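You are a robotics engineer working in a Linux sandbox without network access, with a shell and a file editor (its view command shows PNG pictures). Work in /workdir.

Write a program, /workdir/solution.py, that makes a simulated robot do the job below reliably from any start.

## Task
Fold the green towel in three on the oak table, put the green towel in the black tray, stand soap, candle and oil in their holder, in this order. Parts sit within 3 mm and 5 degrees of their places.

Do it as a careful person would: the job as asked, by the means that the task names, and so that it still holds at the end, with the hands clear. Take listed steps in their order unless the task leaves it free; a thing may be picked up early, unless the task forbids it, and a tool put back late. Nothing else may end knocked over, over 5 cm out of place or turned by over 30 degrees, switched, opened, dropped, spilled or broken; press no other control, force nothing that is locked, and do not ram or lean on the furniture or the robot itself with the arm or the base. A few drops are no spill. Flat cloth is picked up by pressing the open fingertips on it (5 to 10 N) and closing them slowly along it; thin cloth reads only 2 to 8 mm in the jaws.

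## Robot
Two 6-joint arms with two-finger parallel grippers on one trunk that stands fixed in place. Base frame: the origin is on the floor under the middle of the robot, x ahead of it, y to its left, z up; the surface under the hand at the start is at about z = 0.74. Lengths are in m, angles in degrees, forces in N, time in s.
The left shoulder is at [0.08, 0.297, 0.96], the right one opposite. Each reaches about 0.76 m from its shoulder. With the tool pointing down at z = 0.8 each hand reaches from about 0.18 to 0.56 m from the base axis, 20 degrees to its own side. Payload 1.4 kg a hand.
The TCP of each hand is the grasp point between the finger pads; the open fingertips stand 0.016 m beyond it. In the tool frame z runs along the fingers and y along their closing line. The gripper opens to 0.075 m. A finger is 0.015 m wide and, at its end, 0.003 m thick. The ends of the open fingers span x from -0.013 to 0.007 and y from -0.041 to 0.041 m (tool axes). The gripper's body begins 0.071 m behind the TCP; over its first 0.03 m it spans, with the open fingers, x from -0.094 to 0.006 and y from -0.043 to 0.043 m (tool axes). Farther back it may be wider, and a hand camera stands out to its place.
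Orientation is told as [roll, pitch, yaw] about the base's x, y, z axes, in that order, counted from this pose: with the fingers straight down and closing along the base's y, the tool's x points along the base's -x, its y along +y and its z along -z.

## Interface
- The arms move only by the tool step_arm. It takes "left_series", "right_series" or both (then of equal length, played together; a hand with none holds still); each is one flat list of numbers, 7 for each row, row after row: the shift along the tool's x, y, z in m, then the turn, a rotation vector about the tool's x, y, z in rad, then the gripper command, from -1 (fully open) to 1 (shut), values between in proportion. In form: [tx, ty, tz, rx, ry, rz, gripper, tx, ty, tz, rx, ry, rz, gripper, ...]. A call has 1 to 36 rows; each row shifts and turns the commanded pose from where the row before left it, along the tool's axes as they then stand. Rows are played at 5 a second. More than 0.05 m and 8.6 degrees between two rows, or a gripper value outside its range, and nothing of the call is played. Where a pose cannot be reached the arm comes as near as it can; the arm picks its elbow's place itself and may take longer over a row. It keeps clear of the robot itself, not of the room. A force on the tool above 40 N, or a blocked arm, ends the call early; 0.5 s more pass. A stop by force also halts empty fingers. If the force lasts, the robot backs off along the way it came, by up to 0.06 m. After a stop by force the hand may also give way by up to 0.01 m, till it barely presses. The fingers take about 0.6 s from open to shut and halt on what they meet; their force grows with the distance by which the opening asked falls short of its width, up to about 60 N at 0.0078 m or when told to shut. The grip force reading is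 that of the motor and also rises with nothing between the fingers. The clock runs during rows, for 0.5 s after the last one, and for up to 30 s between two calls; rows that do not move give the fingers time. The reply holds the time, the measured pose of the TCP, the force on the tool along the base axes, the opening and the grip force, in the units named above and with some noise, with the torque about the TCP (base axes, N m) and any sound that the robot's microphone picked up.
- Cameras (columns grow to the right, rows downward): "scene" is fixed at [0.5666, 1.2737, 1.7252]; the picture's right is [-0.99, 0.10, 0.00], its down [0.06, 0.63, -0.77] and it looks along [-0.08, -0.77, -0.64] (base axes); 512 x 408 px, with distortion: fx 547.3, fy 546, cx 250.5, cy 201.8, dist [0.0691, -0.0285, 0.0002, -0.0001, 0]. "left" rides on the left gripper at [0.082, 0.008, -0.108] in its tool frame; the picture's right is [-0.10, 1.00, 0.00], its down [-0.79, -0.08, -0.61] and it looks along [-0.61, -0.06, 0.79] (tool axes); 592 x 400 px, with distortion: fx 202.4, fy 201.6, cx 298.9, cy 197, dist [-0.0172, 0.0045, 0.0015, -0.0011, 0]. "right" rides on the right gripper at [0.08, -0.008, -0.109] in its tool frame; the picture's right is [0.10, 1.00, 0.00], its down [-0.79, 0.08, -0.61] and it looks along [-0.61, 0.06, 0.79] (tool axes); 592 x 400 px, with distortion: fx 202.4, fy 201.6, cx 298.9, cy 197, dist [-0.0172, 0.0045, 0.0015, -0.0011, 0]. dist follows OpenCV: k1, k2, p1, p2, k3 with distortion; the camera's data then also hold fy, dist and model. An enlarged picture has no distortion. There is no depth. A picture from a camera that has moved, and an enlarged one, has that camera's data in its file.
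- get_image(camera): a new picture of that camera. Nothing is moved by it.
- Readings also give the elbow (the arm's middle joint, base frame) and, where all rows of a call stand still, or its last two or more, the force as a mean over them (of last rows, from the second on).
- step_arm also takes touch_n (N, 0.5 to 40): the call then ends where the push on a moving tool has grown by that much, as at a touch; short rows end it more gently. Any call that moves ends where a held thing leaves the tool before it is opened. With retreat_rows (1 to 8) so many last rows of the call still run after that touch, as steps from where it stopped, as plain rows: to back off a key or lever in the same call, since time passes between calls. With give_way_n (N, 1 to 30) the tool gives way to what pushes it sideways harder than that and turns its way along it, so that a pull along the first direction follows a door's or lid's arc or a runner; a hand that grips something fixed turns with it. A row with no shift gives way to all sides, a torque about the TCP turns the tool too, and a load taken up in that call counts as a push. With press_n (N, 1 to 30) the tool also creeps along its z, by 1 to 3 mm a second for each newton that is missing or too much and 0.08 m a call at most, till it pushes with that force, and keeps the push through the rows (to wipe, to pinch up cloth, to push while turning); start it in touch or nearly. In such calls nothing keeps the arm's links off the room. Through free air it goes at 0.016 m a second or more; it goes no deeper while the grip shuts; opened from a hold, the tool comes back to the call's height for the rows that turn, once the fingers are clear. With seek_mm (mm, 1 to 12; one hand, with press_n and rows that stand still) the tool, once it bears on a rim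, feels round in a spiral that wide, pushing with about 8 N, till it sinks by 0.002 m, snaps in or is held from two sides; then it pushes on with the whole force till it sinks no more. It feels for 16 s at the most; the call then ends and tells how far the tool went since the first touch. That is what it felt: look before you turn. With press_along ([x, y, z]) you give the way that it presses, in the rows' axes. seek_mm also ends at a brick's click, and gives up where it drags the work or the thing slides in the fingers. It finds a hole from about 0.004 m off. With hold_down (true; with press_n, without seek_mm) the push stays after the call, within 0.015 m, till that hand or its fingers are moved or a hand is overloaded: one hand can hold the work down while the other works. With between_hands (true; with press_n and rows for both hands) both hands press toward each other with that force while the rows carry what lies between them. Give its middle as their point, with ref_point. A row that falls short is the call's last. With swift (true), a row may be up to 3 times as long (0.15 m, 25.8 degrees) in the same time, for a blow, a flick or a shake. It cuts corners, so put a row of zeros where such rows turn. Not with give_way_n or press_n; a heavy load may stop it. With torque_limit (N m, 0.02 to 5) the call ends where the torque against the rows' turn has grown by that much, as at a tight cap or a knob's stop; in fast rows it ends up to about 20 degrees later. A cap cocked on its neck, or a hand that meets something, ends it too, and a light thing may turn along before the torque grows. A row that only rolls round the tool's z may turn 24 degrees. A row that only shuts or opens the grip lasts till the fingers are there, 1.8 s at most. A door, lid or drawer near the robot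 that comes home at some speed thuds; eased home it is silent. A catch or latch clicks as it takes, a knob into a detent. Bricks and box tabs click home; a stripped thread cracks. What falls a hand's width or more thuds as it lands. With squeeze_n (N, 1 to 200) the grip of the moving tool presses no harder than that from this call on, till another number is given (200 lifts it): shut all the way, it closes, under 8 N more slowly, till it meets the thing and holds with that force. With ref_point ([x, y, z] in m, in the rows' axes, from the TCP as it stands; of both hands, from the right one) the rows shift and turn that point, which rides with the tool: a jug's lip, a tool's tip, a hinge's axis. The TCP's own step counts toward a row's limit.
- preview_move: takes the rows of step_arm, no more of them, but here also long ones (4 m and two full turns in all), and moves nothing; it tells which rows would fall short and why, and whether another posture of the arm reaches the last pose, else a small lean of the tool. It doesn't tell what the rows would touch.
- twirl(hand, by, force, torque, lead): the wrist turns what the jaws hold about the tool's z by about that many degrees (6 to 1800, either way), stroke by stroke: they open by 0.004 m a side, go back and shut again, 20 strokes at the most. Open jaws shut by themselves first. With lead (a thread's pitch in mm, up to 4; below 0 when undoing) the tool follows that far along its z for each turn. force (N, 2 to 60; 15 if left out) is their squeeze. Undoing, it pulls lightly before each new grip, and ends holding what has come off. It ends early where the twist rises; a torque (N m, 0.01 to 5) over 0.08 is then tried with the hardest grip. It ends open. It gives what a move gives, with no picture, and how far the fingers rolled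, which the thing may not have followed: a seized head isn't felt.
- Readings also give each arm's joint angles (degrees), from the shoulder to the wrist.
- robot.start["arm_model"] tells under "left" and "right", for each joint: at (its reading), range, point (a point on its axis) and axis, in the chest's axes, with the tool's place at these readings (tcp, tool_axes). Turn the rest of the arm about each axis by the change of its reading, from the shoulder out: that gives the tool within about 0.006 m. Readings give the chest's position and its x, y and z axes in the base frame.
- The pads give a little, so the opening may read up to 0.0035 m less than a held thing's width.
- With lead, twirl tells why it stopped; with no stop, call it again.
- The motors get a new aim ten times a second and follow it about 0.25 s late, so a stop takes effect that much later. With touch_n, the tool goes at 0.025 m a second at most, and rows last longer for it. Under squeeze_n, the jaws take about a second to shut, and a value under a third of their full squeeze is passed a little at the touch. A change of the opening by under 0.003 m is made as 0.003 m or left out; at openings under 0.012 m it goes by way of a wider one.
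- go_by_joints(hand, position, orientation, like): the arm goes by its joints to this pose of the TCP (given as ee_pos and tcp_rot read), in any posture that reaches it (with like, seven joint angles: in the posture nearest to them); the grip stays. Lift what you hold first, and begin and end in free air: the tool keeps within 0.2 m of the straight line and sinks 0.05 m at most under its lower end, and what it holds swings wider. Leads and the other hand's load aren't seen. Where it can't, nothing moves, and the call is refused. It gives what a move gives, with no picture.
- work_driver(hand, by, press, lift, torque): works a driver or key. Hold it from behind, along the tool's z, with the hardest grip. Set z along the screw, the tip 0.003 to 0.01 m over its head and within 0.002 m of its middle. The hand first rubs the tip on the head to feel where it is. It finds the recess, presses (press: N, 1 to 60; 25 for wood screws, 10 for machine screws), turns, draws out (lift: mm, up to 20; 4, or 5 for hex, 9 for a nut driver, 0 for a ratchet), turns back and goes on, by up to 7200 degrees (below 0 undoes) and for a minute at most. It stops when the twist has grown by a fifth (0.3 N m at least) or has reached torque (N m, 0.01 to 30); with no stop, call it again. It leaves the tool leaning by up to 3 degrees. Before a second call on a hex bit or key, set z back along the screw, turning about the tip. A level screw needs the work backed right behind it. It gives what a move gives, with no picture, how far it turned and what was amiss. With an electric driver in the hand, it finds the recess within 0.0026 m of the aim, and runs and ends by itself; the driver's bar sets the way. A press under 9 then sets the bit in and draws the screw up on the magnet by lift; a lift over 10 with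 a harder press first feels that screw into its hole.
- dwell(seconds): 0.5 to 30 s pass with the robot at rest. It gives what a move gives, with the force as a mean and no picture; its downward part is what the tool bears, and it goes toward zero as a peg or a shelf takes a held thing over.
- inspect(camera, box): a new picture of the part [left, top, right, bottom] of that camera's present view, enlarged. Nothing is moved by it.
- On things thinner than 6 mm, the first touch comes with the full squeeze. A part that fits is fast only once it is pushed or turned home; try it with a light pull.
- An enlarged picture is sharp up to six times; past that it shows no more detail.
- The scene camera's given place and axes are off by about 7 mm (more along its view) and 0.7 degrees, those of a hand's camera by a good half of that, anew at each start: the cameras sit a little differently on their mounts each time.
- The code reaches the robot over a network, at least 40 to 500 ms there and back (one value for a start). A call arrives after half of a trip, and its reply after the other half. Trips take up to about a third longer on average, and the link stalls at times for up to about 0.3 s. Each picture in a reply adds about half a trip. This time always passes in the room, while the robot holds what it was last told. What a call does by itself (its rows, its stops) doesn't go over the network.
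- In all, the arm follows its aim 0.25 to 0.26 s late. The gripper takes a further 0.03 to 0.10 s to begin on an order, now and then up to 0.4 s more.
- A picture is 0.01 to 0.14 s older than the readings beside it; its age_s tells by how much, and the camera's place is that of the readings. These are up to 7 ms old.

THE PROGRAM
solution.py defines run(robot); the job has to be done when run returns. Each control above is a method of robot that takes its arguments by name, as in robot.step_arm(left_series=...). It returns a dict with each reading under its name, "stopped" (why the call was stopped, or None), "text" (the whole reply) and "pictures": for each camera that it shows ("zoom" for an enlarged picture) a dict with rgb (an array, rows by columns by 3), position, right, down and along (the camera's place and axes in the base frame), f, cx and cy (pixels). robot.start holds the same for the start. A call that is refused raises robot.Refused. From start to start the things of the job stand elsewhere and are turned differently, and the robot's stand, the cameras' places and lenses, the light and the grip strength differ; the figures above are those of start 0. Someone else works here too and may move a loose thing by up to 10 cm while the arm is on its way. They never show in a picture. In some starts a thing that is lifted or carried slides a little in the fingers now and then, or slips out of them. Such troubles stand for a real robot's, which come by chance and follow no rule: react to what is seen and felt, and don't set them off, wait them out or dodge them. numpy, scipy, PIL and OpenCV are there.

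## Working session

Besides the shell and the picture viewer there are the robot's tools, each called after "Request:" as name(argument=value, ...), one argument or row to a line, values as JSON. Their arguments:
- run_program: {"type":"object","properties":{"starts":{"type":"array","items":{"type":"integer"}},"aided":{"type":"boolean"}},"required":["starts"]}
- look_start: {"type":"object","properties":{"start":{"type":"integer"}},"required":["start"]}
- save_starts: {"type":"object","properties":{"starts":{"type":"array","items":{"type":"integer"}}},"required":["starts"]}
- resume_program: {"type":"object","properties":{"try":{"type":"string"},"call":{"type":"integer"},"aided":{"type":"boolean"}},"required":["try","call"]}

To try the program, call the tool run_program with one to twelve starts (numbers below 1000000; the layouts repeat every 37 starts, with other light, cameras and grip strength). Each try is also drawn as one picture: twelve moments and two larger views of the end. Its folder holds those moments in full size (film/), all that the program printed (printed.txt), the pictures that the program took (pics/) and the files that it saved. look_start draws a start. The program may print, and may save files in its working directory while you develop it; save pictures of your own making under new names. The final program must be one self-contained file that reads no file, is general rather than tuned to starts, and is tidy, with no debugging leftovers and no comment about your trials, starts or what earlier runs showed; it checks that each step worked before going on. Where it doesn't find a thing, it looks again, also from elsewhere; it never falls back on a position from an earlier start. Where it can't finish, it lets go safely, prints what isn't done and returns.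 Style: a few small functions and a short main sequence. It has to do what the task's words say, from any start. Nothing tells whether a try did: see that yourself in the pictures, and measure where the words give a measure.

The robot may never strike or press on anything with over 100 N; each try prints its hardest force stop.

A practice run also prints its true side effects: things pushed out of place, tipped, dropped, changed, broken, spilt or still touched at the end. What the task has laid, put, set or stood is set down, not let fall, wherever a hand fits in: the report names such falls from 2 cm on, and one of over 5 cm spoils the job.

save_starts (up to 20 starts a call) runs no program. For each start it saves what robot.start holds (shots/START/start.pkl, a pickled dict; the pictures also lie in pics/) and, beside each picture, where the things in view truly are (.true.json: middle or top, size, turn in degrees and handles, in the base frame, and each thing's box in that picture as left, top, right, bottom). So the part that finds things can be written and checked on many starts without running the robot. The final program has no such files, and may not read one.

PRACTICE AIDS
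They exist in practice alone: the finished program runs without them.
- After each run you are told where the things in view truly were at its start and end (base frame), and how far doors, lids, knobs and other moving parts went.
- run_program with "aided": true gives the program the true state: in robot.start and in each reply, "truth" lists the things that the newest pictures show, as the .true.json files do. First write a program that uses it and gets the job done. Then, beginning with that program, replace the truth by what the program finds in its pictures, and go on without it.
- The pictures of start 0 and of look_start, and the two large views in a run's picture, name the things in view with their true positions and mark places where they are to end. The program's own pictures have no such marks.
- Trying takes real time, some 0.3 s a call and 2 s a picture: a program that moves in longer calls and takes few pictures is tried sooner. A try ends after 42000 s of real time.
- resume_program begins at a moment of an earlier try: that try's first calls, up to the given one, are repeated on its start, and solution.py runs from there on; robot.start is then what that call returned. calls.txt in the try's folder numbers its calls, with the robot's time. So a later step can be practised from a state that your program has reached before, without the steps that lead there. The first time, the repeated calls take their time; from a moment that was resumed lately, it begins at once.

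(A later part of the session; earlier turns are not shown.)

```bash
cd /workdir; cat dev/p6_lane.py dev/p7_fold.py dev/p9_main.py dev/x12.py
```

```text
# ---------------------------------------------------------------- where to fold

def patch(lane, near, far, right=-WIDTH / 2, left=WIDTH / 2):
    """Pose and size of a rectangle in a lane."""
    return lane @ pose([(near + far) / 2, (left + right) / 2, 0]), (far - near, left - right)


def side_lean(arm, frame):
    """How far a hand leans to its own side when both hold an edge: the more, the farther it has to reach across."""
    return rad(np.interp(arm.side * apply(inverse(frame), arm.shoulder)[1], (0.34, 0.54), (8, 32)))


def in_the_way(cell, lane, points):
    return outside(*patch(lane, -0.15, 0.34, -0.5, WIDTH / 2 + 0.09 + 0.15 * side_lean(cell.left, lane)), points) < 0


def lane_cost(cell, lane):
    """How poorly a lane suits: for want of room or reach, or for the items that stand in it."""
    place, size = patch(lane, -0.04, 0.28)
    corners = apply(place, rectangle(size))
    rim = -outside(cell.table.T, TABLE_SIZE, corners).max()
    if rim < 0.02 or corners[:, 0].min() < 0.255:
        return np.inf
    room = [outside(place, size, thing.skin).min() for thing in (cell.tray, cell.holder)]
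    reach = max(norm((apply(lane, [0.15, arm.side * 0.125, 0]) - arm.shoulder)[:2]) for arm in cell.arms)
    items, yaw = in_the_way(cell, lane, [cell.things[name].middle for name in ITEMS]).sum(), azimuth(lane[:3, 0])
    wants = [0.06 - rim, 0.29 - corners[:, 0].min(), 0.04 - room[0], 0.06 - room[1], reach - 0.48, reach - 0.57]
    return (np.maximum(wants, 0) / 0.02) ** 2 @ [1.5, 0.7, 2, 1.5, 0.2, 3] + 0.5 * items + 4 * abs(yaw) + 12 * yaw ** 2


def choose_lane(cell):
    """Where to fold: the middle of the near side of the folded towel, with x pointing away from the robot."""
    lanes = [upright([x, y, TABLE], rad(yaw)) for x, y, yaw in product(
        np.arange(0.28, 0.46, 0.01), np.arange(-0.33, 0.25, 0.01), range(-25, 26, 5))]
    return min(lanes, key=lambda lane: lane_cost(cell, lane))


# ---------------------------------------------------------------- folding

PEG_DEPTH, PEG_OPENING, PEG_INSET = 0.033, 0.046, 0.025

# Ways of the fingertips, as pairs of distance along the lane or the tray, and height.
UP_CLOSE, HELD_EDGE_OPEN = [(0.1, 0.32), (0.13, 0.5)], [(0.13, 0.46), (0.18, 0.41), (0.3, 0.3), (0.21, 0.2), (0.07, 0.06), (0.03, 0.03), (0.01, 0.018)]
UP_FAR, FREE_EDGE_OPEN = [(0.08, 0.16), (0.16, 0.33), (0.25, 0.47), (0.3, 0.47)], [(0.22, 0.425), (0.17, 0.39), (0.08, 0.32), (-0.04, 0.2), (-0.04, 0.14), (0.0, 0.09), (-0.03, 0.04)]
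UP_DOUBLED, FIRST_LAYER = [(0.15, 0.12), (0.19, 0.25), (0.21, 0.36)], [(0.21, 0.335), (0.13, 0.297), (0.08, 0.26), (-0.01, 0.19)]
UPPER_LAYERS = [(-0.03, 0.16), (0.02, 0.148), (0.075, 0.127), (0.12, 0.085), (0.143, 0.045), (0.148, 0.024)]
UP_FOLDED = [(0.03, 0.12), (0.1, 0.23), (0.13, 0.31)]
INTO_TRAY = [(0.18, 0.255), (0.11, 0.225), (0.02, 0.155), (-0.072, 0.075), (-0.107, 0.03)]


def lead(holds, base, way, step=0.025, rest=0):
    """Carry what the hands hold along the x axis of a pose; they pitch about the held edge as the reach asks."""
    def pitched(frame, pitch):
        return {arm: frame @ pose(0, turn([0, -pitch, 0])) @ hold for arm, hold in holds.items()}

    def least_pitch(frame):
        return max(rad(range(0, 100, 3)), key=lambda pitch: min(8, *(arm.slack(T) for arm, T in pitched(frame, pitch).items())))

    now = np.mean([arm.T @ inverse(hold) for arm, hold in holds.items()], axis=0)
    frames = [upright(now[:3, 3], azimuth(now[:3, 1]) - np.pi / 2)] + [base @ pose([u, 0, h]) for u, h in way]
    frames = [blend(a, b, share) for a, b in zip(frames, frames[1:])
              for share in np.linspace(0, 1, 2 + int(norm((a - b)[:3, 3]) / 0.02))[1:]]
    stations = [pitched(frame, least_pitch(frame)) for frame in frames]
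    move({arm: [poses[arm] for poses in stations] for arm in holds}, step=step, rest=rest)
    if not all(holds_cloth(arm) for arm in holds):
        raise Failed("the towel slipped out of the fingers")


def peg_poses(cell, points, twists=(0, 10, -10, 20, -20, 30)):
    """Poses that close both hands across the line between two points, leaning apart till the arms are clear."""
    frame, obstacles = edge_frame(*points), cell.obstacles()
    for more in rad(range(0, 33, 4)):
        poses = {}
        for twist, (arm, point) in product(twists, zip(cell.arms, points)):
            axes = tool(azimuth(frame[:3, 0]) - arm.side * rad(90 - twist), min(side_lean(arm, frame) + more, rad(36)))
            T = pose(point, axes) @ pose([-0.004, 0, -TIP])
            if arm not in poses and arm.reaches(T, 4) and clearance(T, 0.056, obstacles) > 0.005:
                poses[arm] = T
        if len(poses) == 2 and gap_between(poses) > ELBOW_ROOM + 0.005:
            return poses
    raise Failed("the towel's edge is out of reach")


def holds_of(poses):
    """The poses of both hands in the frame of the line between their fingertips."""
    bar = edge_frame(*(apply(poses[arm], TIP * UP) for arm in sorted(poses, key=lambda arm: -arm.side)))
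    return {arm: inverse(bar) @ T for arm, T in poses.items()}


def widened(holds, by):
    return {arm: shifted(hold, [0, arm.side * by / 2, 0]) for arm, hold in holds.items()}


def peg(cell, points):
    """Pinch up a ridge between two points with both hands; returns their holds, or None if one comes up empty."""
    poses = peg_poses(cell, points)
    for arm in cell.arms:
        arm.opening = PEG_OPENING
    move({arm: [arm.raised(poses[arm], CLEAR), shifted(poses[arm], 0.04 * UP)] for arm in cell.arms})
    caught = pinch(poses, PEG_OPENING)
    log('PEG', [round(1000 * a.width, 1) for a in cell.arms], round(norm(points[0] - points[1]), 3), 'tilt', [round(np.degrees(np.arccos(-T[2, 2]))) for T in poses.values()], grips(cell)) #D
    if caught:
        return widened(holds_of(poses), 0.006)
    let_go(*cell.arms)
    return None


def stretched(cell, holds):
    """Lift the held edge and draw it tight; returns the holds that fit its length."""
    lead(holds, cell.lane, [(0.05, 0.12)], rest=1)
    return widened(holds, stretch(cell, WIDTH - 0.03) - 0.008 - norm(apply(holds[cell.left] - holds[cell.right], TIP * UP)))


def line_up(cell):
    """Bring two held corners side by side over the lane, drawn apart; returns the hands' holds."""
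    def ends(span):
        return apply(cell.lane, [[0.08, span / 2, 0.13], [0.08, -span / 2, 0.13]])

    span = max(stretch(cell, 0.18), 0.16)
    carry({arm: [end] for arm, end in zip(cell.arms, ends(span))},
          {arm: azimuth(cell.lane[:3, 0]) - arm.side * rad(30) for arm in cell.arms}, step=0.03)
    return holds_of(peg_poses(cell, ends(stretch(cell, WIDTH - 0.03) - 0.008), (30,)))


def lay_flaps(cell, span):
    """Lay the towel down by its diagonal, so that the corners which hang from it trail toward the robot."""
    left, right = cell.arms
    yaw = azimuth(cell.lane[:3, 0])
    across = (span - 0.02) * heading(yaw / 2 - rad(82))
    way = apply(cell.lane, [[u, 0.13, h] for u, h in ((-0.05, 0.36), (-0.06, 0.25), (0.05, 0.175), (0.14, 0.09), (0.2, 0.03))])
    carry({left: way[:1], right: way[:1] + across}, {left: yaw - rad(90), right: yaw + rad(70)}, rest=3)
    corners(cell, 'diag', way[0] + across / 2 - 0.12 * UP, 0.36) #D
    carry({left: way, right: np.maximum(way + across, [0, -1, 0.79])}, step=0.025)
    let_go(right)


def take_short_edge(cell):
    """Open the crumpled towel till the hands hold both ends of a short edge; returns their holds."""
    left, right = cell.arms
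    holder = lift_heap(cell)
    for _ in range(3):
        lay_flaps(cell, take_diagonal(cell, holder))
        stand_by(cell, [right], 0.02)
        place = left.tip + cell.lane[:3, :3] @ [-0.19, -0.14, 0]
        plan = plan_round(cell, place, [right.look()])
        tip = plan.corner_near(place, cell.lane[:3, 0], 0.1)
        show_plan(cell, plan, 'flaps', [tip.point] if tip else []) #D
        if tip and pinch_pose(cell, right, tip.point + 0.04 * tip.inward, azimuth(tip.inward), 45) is not None:
            pinch_tip(cell, right, tip, 60)
            return line_up(cell)
        travel({right: right.leaning(np.array([0.3, -0.5, 0.95]))})
        holder = left
        hang_up(left, way_up(left, apply(cell.lane, [0.1, 0, 0])), -cell.lane[:3, 1])
    raise Failed("no second corner of the towel lies open")


def lay_down(cell, holds, up, down):
    """Hang the towel from the held edge, lay it down along the lane, and let go."""
    lead(holds, cell.lane, up, 0.035, rest=4)
    corners(cell, 'hang', apply(cell.lane, [up[-1][0], 0, 0.24]), 0.4); log('HANG', in_lane(cell)) #D
    lead(holds, cell.lane, down)
    let_go(*cell.arms)


def peg_near_edge(cell, inset):
    """Pinch the edge that lies nearest; returns the hands' holds, or None, and whether they are at its very ends."""
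    plan = look_over(cell, 0.02)
    edge, length = plan.edge_near(cell.lane)
    ends = plan.chord(apply(edge, [0.04, 0, 0]), edge[:3, 1])
    width = norm(ends[0] - ends[1])
    whole = width > WIDTH - 0.018
    points = ends - np.outer([1, -1], edge[:3, 1]) * (PEG_INSET if whole else min(inset, (width - 0.125) / 2))
    points = [plan.chord(point, edge[:3, 0])[1] + PEG_DEPTH * edge[:3, 0] for point in points]
    show_plan(cell, plan, 'open', points); log('NEAR', round(length, 3), round(width, 3), in_lane(cell)) #D
    if length < 0.1 or not 0.155 < width < WIDTH + 0.04:
        raise Failed("no short edge of the towel lies open")
    return peg(cell, points), whole


def spread_out(cell):
    """Open the towel, and lay it so that its far third lies flat."""
    lay_down(cell, take_short_edge(cell), UP_CLOSE, HELD_EDGE_OPEN)
    for inset in (0.05, 0.025, 0.06, 0.025, 0.05):
        save_state(cell, 'open') #D
        holds, whole = peg_near_edge(cell, inset)
        if holds and whole:
            return lay_down(cell, holds, UP_FAR, FREE_EDGE_OPEN)
        if holds:
            lay_down(cell, stretched(cell, holds), UP_CLOSE, HELD_EDGE_OPEN)
    raise Failed("the towel does not lie down straight")


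def peg_third(cell):
    """Pinch the towel at both sides, a third of its length from the far edge; returns the hands' holds."""
    for _ in range(3):
        plan = look_over(cell, 0.2)
        edge, length = plan.edge_near(cell.lane @ upright([0.28, 0, 0], np.pi))
        outer, inner = (plan.chord(apply(edge, [depth, 0, 0]), -edge[:3, 1]) for depth in (0.06, PANEL - 0.002))
        show_plan(cell, plan, 'far', inner); log('FAR', round(length, 3), apply(inverse(edge), np.r_[outer, inner])[:, 1], in_lane(cell)) #D
        if length < 0.2 or abs(norm(inner[0] - inner[1]) - WIDTH) > 0.02 or np.abs((outer - inner) @ edge[:3, 1]).max() > 0.02:
            raise Failed("the far end of the towel does not lie flat")
        holds = peg(cell, inner + np.outer([1, -1], edge[:3, 1]) * PEG_INSET)
        if holds:
            return holds
    raise Failed("the towel cannot be pinched")


def lay_first_layer(cell, holds):
    """Hang the towel up doubled, and lay the lower half of its long part down; returns the lane that fits that."""
    place = cell.lane @ upright([PANEL, 0, 0], np.pi)
    for _ in range(3):
        lead(holds, cell.lane, UP_DOUBLED, 0.035, rest=4)
        corners(cell, 'hang2', apply(cell.lane, [0.2, 0, 0.2]), 0.3); log('HANG', in_lane(cell)) #D
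        lead(holds, cell.lane, FIRST_LAYER, rest=1)
        plan = plan_round(cell, place[:3, 3], [arm.look() for arm in cell.arms])
        edge, length = plan.edge_near(place)
        show_plan(cell, plan, 'first', [edge[:3, 3]]); log('FIRST', round(length, 3), (inverse(cell.lane) @ edge)[:2, 3], in_lane(cell)) #D
        if abs(length - WIDTH) < 0.03 and norm(turn_between(edge, place)) < 0.2 and norm((edge - place)[:3, 3]) < 0.06:
            return upright(at(apply(edge, [PANEL, 0, 0]), TABLE), azimuth(-edge[:3, 0]))
    raise Failed("the towel's end does not lie down flat")


def is_folded(plan):
    size = plan.box[1]
    return abs(size[0] - WIDTH) < 0.04 and abs(size[1] - PANEL - 0.005) < 0.035 and plan.area > 0.82 * size.prod()


def fold_towel(cell):
    """Fold the towel in three, with one end inside and the other below; returns its pose."""
    spread_out(cell)
    save_state(cell, 'far') #D
    holds = peg_third(cell)
    lane = lay_first_layer(cell, holds)
    lead(holds, lane, UPPER_LAYERS, 0.02)
    set_jaws(cell.arms, 0.05, 6)
    stroke = {arm: lane @ pose([PANEL + 0.033, 0, 0.024], turn([0, -0.25, 0])) @ hold for arm, hold in holds.items()}
    move({arm: [T, shifted(T, 0.05 * UP)] for arm, T in stroke.items()}, step=0.02)
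    plan = look_over(cell, PANEL / 2)
    show_plan(cell, plan, 'pack'); log('PACK', plan.box[1], round(plan.area / plan.box[1].prod(), 2), pack_truth(cell)) #D
    if not is_folded(plan):
        raise Failed("the towel does not lie folded in three")
    return plan.box[0]


def lift_folded(cell, T, inset=0.022, opening=0.07, lean=7, force=9):
    """Gather all layers at the right end of the folded towel, with one finger on the table beside it, and lift it."""
    arm = cell.right
    end = upright(T[:3, 3], azimuth(T[:3, 0] * np.sign(T[1, 0]))) @ pose([inset - WIDTH / 2, 0, 0.01])
    park(cell.left)
    grip = pinch_pose(cell, arm, end[:3, 3], azimuth(end[:3, 1]), 0)
    if grip is None:
        raise Failed("the folded towel is out of reach")
    grip = end @ pose(0, turn([0, -rad(lean), 0])) @ inverse(end) @ grip
    arm.opening = opening
    travel({arm: arm.raised(grip, TABLE + 0.05)})
    if not pinch({arm: grip}, opening, force):
        raise Failed("the folded towel cannot be pinched")
    log('END', round(1000 * arm.width, 1)); handshot(arm, 'end') #D
    carry({arm: [apply(end, [u, 0, h]) for u, h in UP_FOLDED]}, {arm: yaw_of(grip)}, step=0.02)
    return yaw_of(grip) - azimuth(end[:3, 0])


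def lay_in_tray(cell, twist):
    """Let the hanging towel trail in over the tray's far rim, and set it down along the tray with its open side up."""
    arm, tray = cell.right, cell.tray.T @ upright(0, np.pi * (cell.tray.T[0, 0] < 0))
    yaws = {arm: azimuth(-tray[:3, 0]) + twist}
    far = max(u for u in np.arange(-0.1, 0.181, 0.01) if u < 0 or arm.leaning(apply(tray, [u, 0, 0.25]), yaws[arm]) is not None)
    carry({arm: [at((arm.tip + tray[:3, 3]) / 2, arm.tip[2]), apply(tray, [far, 0, 0.3])]}, yaws, step=0.025, rest=4)
    corners(cell, 'over', arm.tip - 0.13 * UP, 0.3) #D
    carry({arm: [apply(tray, [min(u, far - 0.04 * i), 0, h]) for i, (u, h) in enumerate(INTO_TRAY)]}, yaws, step=0.02)
    let_go(arm)


def lies_in_tray(cell):
    """Whether the towel is seen folded, with the tray all round it."""
    plan = plan_round(cell, cell.tray.middle, [look_down(cell.right, cell.tray.middle)])
    show_plan(cell, plan, 'tray'); corners(cell, 'side', cell.tray.middle, 0.25); log('TRAY', plan.box[1], round(plan.area / plan.box[1].prod(), 2), round(outside(cell.tray.T, TRAY_SIZE, plan.outline).max(), 3), pack_truth(cell), in_tray(cell)) #D
    return is_folded(plan) and outside(cell.tray.T, TRAY_SIZE, plan.outline).max() < 0.01


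def put_down(cell):
    """Lay down in the lane what still hangs from a hand, and open both."""
    lower, upper = sorted(cell.arms, key=lambda arm: (holds_cloth(arm), arm.tip[2]))
    try:
        if holds_cloth(upper) and upper.tip[2] > TABLE + 0.06:
            draw_away(lower)
            over = apply(cell.lane, [0.1, 0, 0])
            carry({upper: [at(over, np.clip(upper.tip[2], 0.95, 1.3)), at(over, 1.0), apply(cell.lane, [0, 0, 0.04])]})
    finally:
        set_jaws(cell.arms, WIDEST)


# ---------------------------------------------------------------- the job

def clear_lane(cell, again):
    """Choose where to fold, and set the items that stand there aside."""
    if again:
        find_loose_items(cell, True)
    plan = find_towel(cell)
    cell.lane, cell.heap = choose_lane(cell), plan.grid[::6, ::6][plan.mask[::6, ::6]] + 0.04 * UP
    log('LANE', cell.lane[:2, 3], round(np.degrees(azimuth(cell.lane[:3, 0])))) #D
    for item in sorted((cell.things[name] for name in ITEMS), key=lambda item: -item.middle[1]):
        if in_the_way(cell, cell.lane, item.middle):
            set_aside(cell, item, True)
    cell.heap = cell.heap[:0]


def do_towel(cell, again):
    try:
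        T = fold_towel(cell)
        cell.extra['pack'] = T; save_state(cell, 'pack') #D
        lay_in_tray(cell, lift_folded(cell, T))
        if not lies_in_tray(cell):
            raise Failed("the towel does not lie folded in the tray")
    except Failed:
        put_down(cell)
        raise


def do_item(name):
    def step(cell, again):
        find_loose_items(cell, again)
        stand_in_holder(cell, cell.things[name])
    return step


def persist(cell, step, tries):
    """Try a step till it works; between the tries the hands are opened and taken away."""
    for attempt in range(tries):
        try:
            return step(cell, attempt > 0)
        except Failed as trouble:
            log('FAILED', trouble, [x.name for x in traceback.extract_tb(trouble.__traceback__)][1:]); corners(cell, 'fail', [0.45, 0, 0.8], 0.5) #D
            set_jaws(cell.arms, WIDEST, squeeze_n=200)
    raise Failed("it failed too often")
def experiment(robot):
    cell = quick_cell(robot)
    persist(cell, clear_lane, 3); save_state(cell, 'clear')
    attempt(persist, cell, do_towel, 2)
    park(*cell.arms)
```

```bash
cd /workdir; cat dev/p4_cell.py dev/dbg.py
```

```text
# ---------------------------------------------------------------- the work place

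CLEAR = TABLE + 0.13


class Cell:
    """The robot and what it knows of the things on the table."""

    def __init__(self, robot):
        self.robot = robot
        self.left, self.right = self.arms = Arm(robot, "left"), Arm(robot, "right")
        self.left.other, self.right.other = self.right, self.left
        self.scene = SceneCamera(robot)
        self.things, self.lane, self.heap, self.seated = new_things(), None, np.zeros((0, 3)), {}
        self.table, self.tray, self.holder = (self.things[name] for name in ("table", "tray", "holder"))

    def obstacles(self, *left_out):
        return np.vstack([thing.skin for thing in self.things.values() if thing not in left_out + (self.table,)])


def way_to(arm, T):
    """Poses that lead up from the table, across above all things, and down to a pose."""
    start = arm.raised(arm.T, CLEAR)
    return [start] + [arm.eased(arm.raised(station, CLEAR)) for station in arm.arc(arm.raised(T, CLEAR), start)] + [T]


def travel(goals, rest=0):
    move({arm: way_to(arm, T) for arm, T in goals.items()}, step=0.045, rest=rest)


def park(*arms):
    goals = {arm: arm.parked() for arm in arms if norm(arm.T[:3, 3] - arm.parked()[:3, 3]) > 0.03}
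    if goals:
        travel(goals)


def look_down(arm, point, height=0.32):
    """Take a hand over a point of the table, or as near to that as it can, and look at the point."""
    toward = arm.bearing(point)
    for back, aside, lower in sorted(product(np.arange(-0.1, 0.4, 0.03), np.arange(0, 0.2, 0.03), (0, 0.04, 0.08, 0.12)), key=norm):
        place = at(point, TABLE + height - lower) - back * heading(toward) + [0, aside * arm.side, 0]
        T = looking_at(at(point, TABLE), place, toward)
        if arm.allows(T):
            travel({arm: T}, rest=1)
            return arm.look()
    raise Failed(f"the {arm.name} hand cannot look at the towel")


def surroundings(thing, border):
    return (thing.points[:, None] + ring(border, 0, count=8)).reshape(-1, 3)


def spot(cell, thing, view):
    return (spot_item if thing.name in ITEMS else spot_flat)(thing, view, cell.table)


def scene_views(cell, view):
    """The scene camera's view and enlarged parts of it that cover the table, each with the whole view."""
    yield view, view
    for y, x in product((0.4, 0.05, -0.35), (-0.17, 0.17)):
        yield cell.scene.zoom(view, apply(cell.table.T, rectangle((0.42, 0.46), 0.03, (x, y)))), view


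def hand_views(cell):
    """Views of the table from the hands' cameras, one arm at a time; the other has to be parked."""
    for arm in cell.arms:
        for y, x in product((0.3, 0.0, -0.3), (-0.15, 0.15)):
            target = apply(cell.table.T, [x, y * arm.side, 0])
            place = np.clip(at(target, 1.0) * [1, arm.side, 1], [0.3, -0.1, 0], [0.45, 0.5, 2]) * [1, arm.side, 1]
            T = looking_at(target, place, arm.bearing(place))
            if roomy(arm, T, cell.table):
                travel({arm: T}, rest=1)
                yield (arm.look(),) * 2
        park(arm)


def find(cell, thing, views):
    """Look for a thing in one view after another; returns a close view of it."""
    for part, whole in views:
        if spot(cell, thing, part):
            close = whole.source.zoom(whole, surroundings(thing, 0.04))
            if sharpen(thing, close) > 0.5:
                return close
    raise Failed(f"the {thing.name} is not to be seen")


def survey(cell, names=("tray", "holder") + ITEMS):
    """Find the table and the named things, with the arms out of the way; returns the views that show them."""
    park(*cell.arms)
    views = [cell.scene.look()]
    cell.table.T = best_rectangle(views[0], cell.table, views[0].mask("wood") * 0.5, rad(np.arange(-60, 61, 2)), 0.012)[1]
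    refine(cell.table, views[0], (0.03, 0.015, 0.008))
    for name in names:
        views.append(find(cell, cell.things[name], chain(scene_views(cell, views[0]), hand_views(cell))))
        if views[-1].source is not cell.scene:
            park(*cell.arms)
    return views


def get_bearings(cell):
    """Find all things, and calibrate the arms and cameras on them while none of them moves."""
    marks = [cell.things[name] for name in ("tray", "holder", "soap", "candle")]
    for _ in range(3):
        views = survey(cell)
        for arm in cell.arms:
            for T in tour_poses(arm, cell.things):
                travel({arm: T}, rest=1)
                views.append(arm.look())
            park(arm)
        misfit = calibrate(views, cell.things)
        before = [mark.middle for mark in marks]
        survey(cell)
        log("misfit", misfit, [round(1000 * norm(mark.middle - place)) for mark, place in zip(marks, before)])
        if misfit < 0.7 and all(norm(mark.middle - place) < 0.012 for mark, place in zip(marks, before)):
            return
        for camera in (*cell.arms, cell.scene):
            camera.errors = 0 * camera.errors
    raise Failed("the cameras could not be calibrated")


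# ---- development harness (not part of the final program)
import sys, time, pickle, traceback, os
np.set_printoptions(precision=3, suppress=True, linewidth=220)
NAMES={'table':'oak table','tray':'black tray','holder':'stone holder','soap':'guest soap','candle':'votive candle','oil':'bath oil','towel':'green towel'}
class Spy:
    def __init__(s, robot):
        s.r, s.start, s.Refused, s.n, s.truth, s.t0 = robot, robot.start, robot.Refused, 0, {}, time.time()
        s.note(robot.start)
    def note(s, r):
        for t in r.get('truth', []) or []: s.truth[t['name']] = t
    def __getattr__(s, name):
        def call(**kw):
            t = time.time(); r = getattr(s.r, name)(**kw); s.n += 1; s.note(r)
            if 'time' in r and 'left_ee_pos' in r:
                arms = [a for a in ('left', 'right') if a + '_series' in kw]
                extra = [l for l in r['text'].split('\n') if 'short' in l or not l.startswith(('left', 'right', 'chest', 'time', 'stopped'))]
                print('  #%d t=%.0f/%.0f' % (s.n, r['time'], time.time() - s.t0), *['%s%d %s w%.1f F%s' % (a[0].upper(), len(kw[a + '_series']) // 7, np.array(r[a + '_ee_pos']), 1000 * r[a + '_grip_width'], np.round(r[a + '_ft_force']).astype(int)) for a in arms],
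                      {k: v for k, v in kw.items() if 'series' not in k} or '', (r['stopped'] or '')[:110], extra or '')
            return r
        return call
def log(*a): print(*a)
def save_state(cell, tag):
    d = dict(n=cell.robot.n, read=[a.read[:3, 3] for a in cell.arms], first=cell.scene.first, errors=[c.errors for c in (cell.left, cell.right, cell.scene)], things={k: t.T for k, t in cell.things.items()},
             opening=[a.opening for a in cell.arms], start=cell.robot.start, extra=getattr(cell, 'extra', {}), lane=cell.lane, seated={i.name: T for i, T in cell.seated.items()})
    pickle.dump(d, open('state_%s.pkl' % tag, 'wb')); pickle.dump(d, open('state_%s.%d.pkl' % (tag, cell.robot.n), 'wb')); print('STATE', tag, 'call', cell.robot.n)
def load_state(robot, tag):
    """Find the saved state that belongs to this resumed moment."""
    import glob
    now = robot.start
    for f in sorted(glob.glob('/workdir/runs/*/state_%s.*pkl' % tag), reverse=True):
        d = pickle.load(open(f, 'rb'))
        if 'read' not in d or max(norm(p - now[a + '_ee_pos']) for p, a in zip(d['read'], ('left', 'right'))) > 0.004: continue
        print('loaded', f)
        robot.start = d['start']; cell = Cell(robot); robot.n = d['n']
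        for c, e in zip((cell.left, cell.right, cell.scene), d['errors']): c.errors = e
        for k, T in d['things'].items(): cell.things[k].T = T
        for a, o in zip(cell.arms, d['opening']): a.take(now); a.opening = o
        cell.extra, cell.lane, cell.seated = d['extra'], d.get('lane'), {cell.things[n]: T for n, T in d.get('seated', {}).items()}
        return cell
def truth(cell, name):
    return cell.robot.truth.get(NAMES[name])
def mine(cell, p):
    """True points in the calibrated frame."""
    return apply(upright(0, cell.scene.errors[6]), p) + getattr(cell, 'extra', {}).get('gauge', 0)
def report_things(cell):
    cell.extra['gauge'] = 0
    cell.extra['gauge'] = at(np.mean([cell.things[n].T[:3, 3] - mine(cell, truth(cell, n)['centre']) for n in ('soap', 'candle')], 0), 0)
    for n, t in cell.things.items():
        k = truth(cell, n) or (cell.robot.truth.get('guest tray') if n == 'tray' else None)
        if k and t.T is not None:
            print('   ', n, ((t.T[:2, 3] - mine(cell, k.get('centre', k.get('top')))[:2]) * 1000).round(1),
                  round(wrap(np.degrees(azimuth(t.T[:3, 0]) - cell.scene.errors[6]) - k['yaw'] - (90 if n in ('table', 'tray') else 0), 360 if n == 'holder' else 180), 1))
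def img8(v): return np.ascontiguousarray((np.clip(v.rgb if hasattr(v, 'rgb') else v, 0, 1) * 255).astype(np.uint8))
SHOT = [0]
def shot(im, tag):
    SHOT[0] += 1; cv2.imwrite('dbg_%02d_%s.png' % (SHOT[0], tag), (im if getattr(im, 'dtype', 0) == np.uint8 else img8(im))[..., ::-1])
def run(robot):
    sys.stdout = open('log.txt', 'w', buffering=1)
    try: experiment(Spy(robot))
    except Exception: traceback.print_exc(file=sys.stdout); print('EXC', file=sys.stderr)
def corners(cell, tag=None, c=None, size=0.36):
    v = cell.scene.look()
    t = truth(cell, 'towel')
    k = mine(cell, np.array(t['own_corners'])) if t else np.zeros((0, 3))
    if tag:
        m = np.array(c)
        z = cell.scene.zoom(v, [m + d for d in ring(size, 0, count=8) * 0.8] + [m + [0, 0, 0.1]]); im = img8(z)
        for i, p in enumerate(z.pixels(k)): cv2.putText(im, str(i), tuple(np.clip(p, -999, 999).astype(int)), 0, 0.5, (255, 0, 0), 1)
        shot(im, tag)
    return k
def handshot(arm, tag):
    shot(img8(arm.look())[:300, 100:490].copy(), tag)
def show_plan(cell, plan, tag, marks=()):
    """Top view: robot at the bottom, its left on the left."""
    im = np.zeros((*plan.grid.shape[:2], 3), np.uint8)
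    for v in plan.views:
        px = v.pixels(plan.grid); ok = v.shows(px, 1) & (sample(hidden_by_arms(cell, v), px) < 0.5); im[ok] = img8(sample(v.rgb, px))[ok]
    cv2.drawContours(im, cv2.findContours(plan.mask.astype(np.uint8), cv2.RETR_LIST, cv2.CHAIN_APPROX_NONE)[0], -1, (0, 0, 255), 1)
    px = lambda p: tuple(int(round(a)) for a in plan.cell_of(p))
    for tip in plan.tips: cv2.line(im, px(tip.point), px(tip.point + 0.03 * tip.inward), (0, 255, 255), 1)
    for p in marks: cv2.circle(im, px(p), 7, (255, 255, 255), 1)
    t = truth(cell, 'towel')
    if t:
        for i, p in enumerate(mine(cell, np.array(t['own_corners']))): cv2.circle(im, px(p), 2, (255, 0, 0) if p[2] < 0.76 else (255, 0, 255), -1)
    shot(np.ascontiguousarray(im.transpose(1, 0, 2)[::-1, ::-1]), tag)
def true_pose(cell, thing):
    k = truth(cell, thing.name)
    if k and 'gauge' in cell.extra: return upright(mine(cell, k.get('centre', k.get('top'))), rad(k.get('yaw', 0)) + cell.scene.errors[6])
def true_error(cell, thing):
    T = true_pose(cell, thing)
    if T is not None: return np.r_[1000 * (thing.middle - T[:3, 3]), wrap(np.degrees(azimuth(thing.T[:3, 0]) - azimuth(T[:3, 0])), 180) * (thing.name in ('soap', 'holder'))].round(1)
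def true_in_holder(cell, item):
    H, T = true_pose(cell, cell.holder), true_pose(cell, item)
    if T is not None:
        R = inverse(H) @ T; return item.name, (1000 * (R[:2, 3] - SEATS[item.name])).round(1), round(T[2, 3] - item.size[2] / 2 - TABLE, 4), round(wrap(np.degrees(azimuth(R[:3, 0])), 180), 1)
def show_fit(view, things, tag):
    im = img8(view); im[view.hidden] //= 2
    for t in things:
        loops = [t.outline(view)] + (RIMS if t.name == 'holder' else [])
        for l in loops: cv2.polylines(im, [(np.clip(view.pixels(apply(t.T, l)), -1e4, 1e4) * 16).round().astype(np.int32)], True, (0, 255, 255), 1, cv2.LINE_AA, 4)
    shot(im, tag)
def in_tray(cell):
    t = truth(cell, 'towel')
    if not t: return ''
    F = true_pose(cell, cell.tray); F = F if F is not None else cell.tray.T @ upright(0, np.pi / 2)
    return (1000 * apply(inverse(F), mine(cell, t['centre']))[:2]).round()
def attempt(f, *a):
    try: return f(*a) or True
    except Failed as e: print('FAILED', f.__name__, e, [x.name for x in traceback.extract_tb(e.__traceback__)][1:])
def grips(cell):
    if 'truth' not in cell.robot.start: return ''
    k = corners(cell); out = []
    for a in filter(holds_cloth, cell.arms):
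        d = np.linalg.norm(k - a.tip, axis=1); out.append('%s:c%d@%d' % (a.name[0], d.argmin(), 1000 * d.min()))
    return ' '.join(out)
def pack_truth(cell):
    t = truth(cell, 'towel')
    if not t: return ''
    k = mine(cell, np.array(t['own_corners'])); lo = k[np.argsort(k[:, 2])[:2]]; e = lo[0] - lo[1]; F = upright(at(lo.mean(0), TABLE), azimuth(e))
    k = apply(inverse(F), k[np.argsort(k[:, 2])]); k[:, 1] = abs(k[:, 1])
    return (1000 * k).round().astype(int).tolist(), t['lies_open'], t['top_z']
def dump(cell, tag, view, thing):
    with open('views.pkl', 'ab') as f:
        pickle.dump(dict(tag=tag, name=thing.name, rgb=(np.clip(view.rgb, 0, 1) * 255).astype(np.uint8), T=view.T, f=view.f, c=view.c, hidden=np.packbits(view.hidden), hand=view.hand, things={k: t.T for k, t in cell.things.items()}, true=true_pose(cell, thing), raw=truth(cell, thing.name)), f)
def in_lane(cell):
    if 'truth' not in cell.robot.start: return ''
    k = apply(inverse(cell.lane), corners(cell)); k = k[np.argsort(k[:, 2])]
    k = np.vstack([p[np.argsort(-p[:, 1])] for p in (k[:2], k[2:])])
    return (1000 * k).round().astype(int).tolist()
def start_number(robot):
    p = np.array(robot.start['pictures']['scene']['position'])
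    return min(range(37), key=lambda n: norm(p - pickle.load(open('/workdir/shots/%d/start.pkl' % n, 'rb'))['pictures']['scene']['position']))
def quick_cell(robot):
    """A cell with the calibration of an earlier run of the same start."""
    import glob
    cell = Cell(robot); cell.extra = {}; print('START', start_number(robot))
    for f in sorted(glob.glob('/workdir/runs/*/state_cal.pkl'), reverse=True):
        d = pickle.load(open(f, 'rb'))
        if np.allclose(d['first'], cell.scene.first) and len(d['errors'][0]) == len(cell.left.errors):
            for c, e in zip((cell.left, cell.right, cell.scene), d['errors']): c.errors = e
            for k, T in d['things'].items(): cell.things[k].T = T
            cell.extra = d['extra']; break
    else:
        get_bearings(cell)
        if 'truth' in robot.start: report_things(cell)
    save_state(cell, 'cal')
    return cell
def hang_shot(cell, holder, tag):
    arm = holder.other; ims = []
    for place in ([0.3, 0.28 * arm.side, holder.tip[2] - 0.17], [0.58, 0.25 * arm.side, holder.tip[2] - 0.17]):
        place = np.array(place); toward = azimuth(holder.tip - place)
        T = max((pose(place, tool(toward + rad(d), rad(t))) for d in (0, 10, -10, 20, -20) for t in (105, 95)), key=lambda T: min(arm.slack(T), 3))
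        try: move({arm: arm.arc(T)}, rest=1)
        except Failed: pass
        ims.append(img8(arm.look())[:290, 170:430][::-1, ::-1])
    shot(np.ascontiguousarray(np.hstack(ims)), tag)
    log('CORNERS', tag, (1000 * (corners(cell) - holder.tip)).round().astype(int).tolist())
def tauten(cell, n=10):
    L, R = cell.arms; pulls = []; d = unit(at(L.tip - R.tip, 0)); out = []
    for i in range(n):
        r = cell.robot.step_arm(left_series=[*(L.read[:3, :3].T @ d * 0.004), 0, 0, 0, 1] + [0, 0, 0, 0, 0, 0, 1], right_series=[*(R.read[:3, :3].T @ d * -0.004), 0, 0, 0, 1] + [0, 0, 0, 0, 0, 0, 1])
        L.take(r); R.take(r); pulls.append((np.array(r['right_ft_force']) - r['left_ft_force']) @ d / 2)
        out.append('%.3f:%.1f' % (norm(L.tip - R.tip), pulls[-1]))
        if pulls[-1] > min(pulls) + 3.5: break
    print('tauten', *out)
    return norm(L.tip - R.tip)
def corner_error(cell, p):
    t = truth(cell, 'towel')
    if not t: return ''
    k = mine(cell, np.array(t['own_corners'])); return (1000 * (p - k[np.linalg.norm(k - p, axis=1).argmin()])).round().astype(int)
```

```bash
cd /workdir; cat dev/show.py dev/lg.sh dev/ed.py; ls runs/030_start16 | head -80
```

```text
import sys,glob,os,fnmatch
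from PIL import Image, ImageDraw
# usage: show.py run[,run] 'pattern[,pattern]' w [cols] -> tmp/a.png ; one row per start
runs=sys.argv[1].split(',');pats=sys.argv[2].split(',');w=int(sys.argv[3]);cols=int(sys.argv[4]) if len(sys.argv)>4 else 99
rows=[]
for r in runs:
    for d in sorted(glob.glob('/workdir/runs/%s*'%(r.zfill(3) if r.isdigit() else r))):
        fs=[f for f in sorted(glob.glob(d+'/dbg_*.png')) if any(fnmatch.fnmatch(os.path.basename(f)[4:-4].split('_',1)[1],p) for p in pats)]
        rows+=[fs[i:i+cols] for i in range(0,len(fs),cols)]
h=int(w*0.8);W=Image.new('RGB',(w*max(map(len,rows)),h*len(rows)))
for j,fs in enumerate(rows):
  for k,f in enumerate(fs):
    im=Image.open(f).convert('RGB');s=min(w/im.width,h/im.height);im=im.resize((int(im.width*s),int(im.height*s)),Image.LANCZOS);ImageDraw.Draw(im).text((3,3),f.split('/')[3].replace('start','s')+' '+os.path.basename(f)[4:-4],fill=(255,255,0));W.paste(im,(w*k,h*j))
W.save('/workdir/tmp/a.png');print(W.size)
#!/bin/bash
# lg.sh run [start] [from] [to]: compact log
cd /workdir; for d in runs/$(printf %03d $1)_start${2:-*}; do echo "=== $d"; sed -n "/${3:-STATE cal}/,/${4:-NEVER}/p" $d/log.txt | sed -E 's/^  (#[0-9]+) .*stopped in (row [0-9]+) \(([a-z]+) hand\): (.{0,28}).*/STOP \1 \2 \3 \4/' | grep -E -v "^  #|^    |^Traceback|^STATE|${X:-NEVER}" | cut -c1-170 | tr '\n' ';' | sed -E 's/TOWEL None/T/g; s/array|np.float64//g; s/, / /g; s/([^0-9])0\./\1./g; s/  */ /g; s/\[ /[/g; s/ \]/]/g'; echo; done
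import re
def sub(path, old, new, count=1):
    path='/workdir/dev/'+path+'.py'
    s=open(path).read(); assert old in s, (path, old[:60]); open(path,'w').write(s.replace(old,new,count))
def redef(path, name, new):
    path='/workdir/dev/'+path+'.py'
    s=open(path).read(); m=re.search(r'^def %s\(.*?\n(?=\n\n|\Z)'%name, s, re.S|re.M); assert m,name
    open(path,'w').write(s[:m.start()]+new.strip('\n')+'\n'+s[m.end():] if new else s[:m.start()]+s[m.end()+2:])
calls.txt
dbg_01_heap.png
dbg_02_close.png
dbg_03_sides.png
dbg_04_jaws.png
dbg_05_sides.png
dbg_06_jaws.png
dbg_07_sides.png
dbg_08_jaws.png
dbg_09_sides.png
dbg_10_jaws.png
dbg_11_diag.png
dbg_12_flaps.png
dbg_13_sides.png
dbg_14_sides.png
dbg_15_jaws.png
dbg_16_sides.png
dbg_17_jaws.png
dbg_18_fail.png
dbg_19_heap.png
dbg_20_close.png
dbg_21_sides.png
dbg_22_jaws.png
dbg_23_sides.png
dbg_24_sides.png
dbg_25_jaws.png
dbg_26_diag.png
dbg_27_flaps.png
dbg_28_close.png
dbg_29_close.png
dbg_30_hang.png
dbg_31_open.png
dbg_32_hang.png
dbg_33_open.png
dbg_34_hang.png
dbg_35_open.png
dbg_36_hang.png
dbg_37_open.png
dbg_38_hang.png
dbg_39_open.png
dbg_40_hang.png
dbg_41_fail.png
film
film.png
log.txt
pics
printed.txt
solution.py
state_cal.0.pkl
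state_cal.pkl
state_clear.6.pkl
state_clear.pkl
state_open.279.pkl
state_open.303.pkl
state_open.327.pkl
state_open.352.pkl
state_open.376.pkl
state_open.pkl
```

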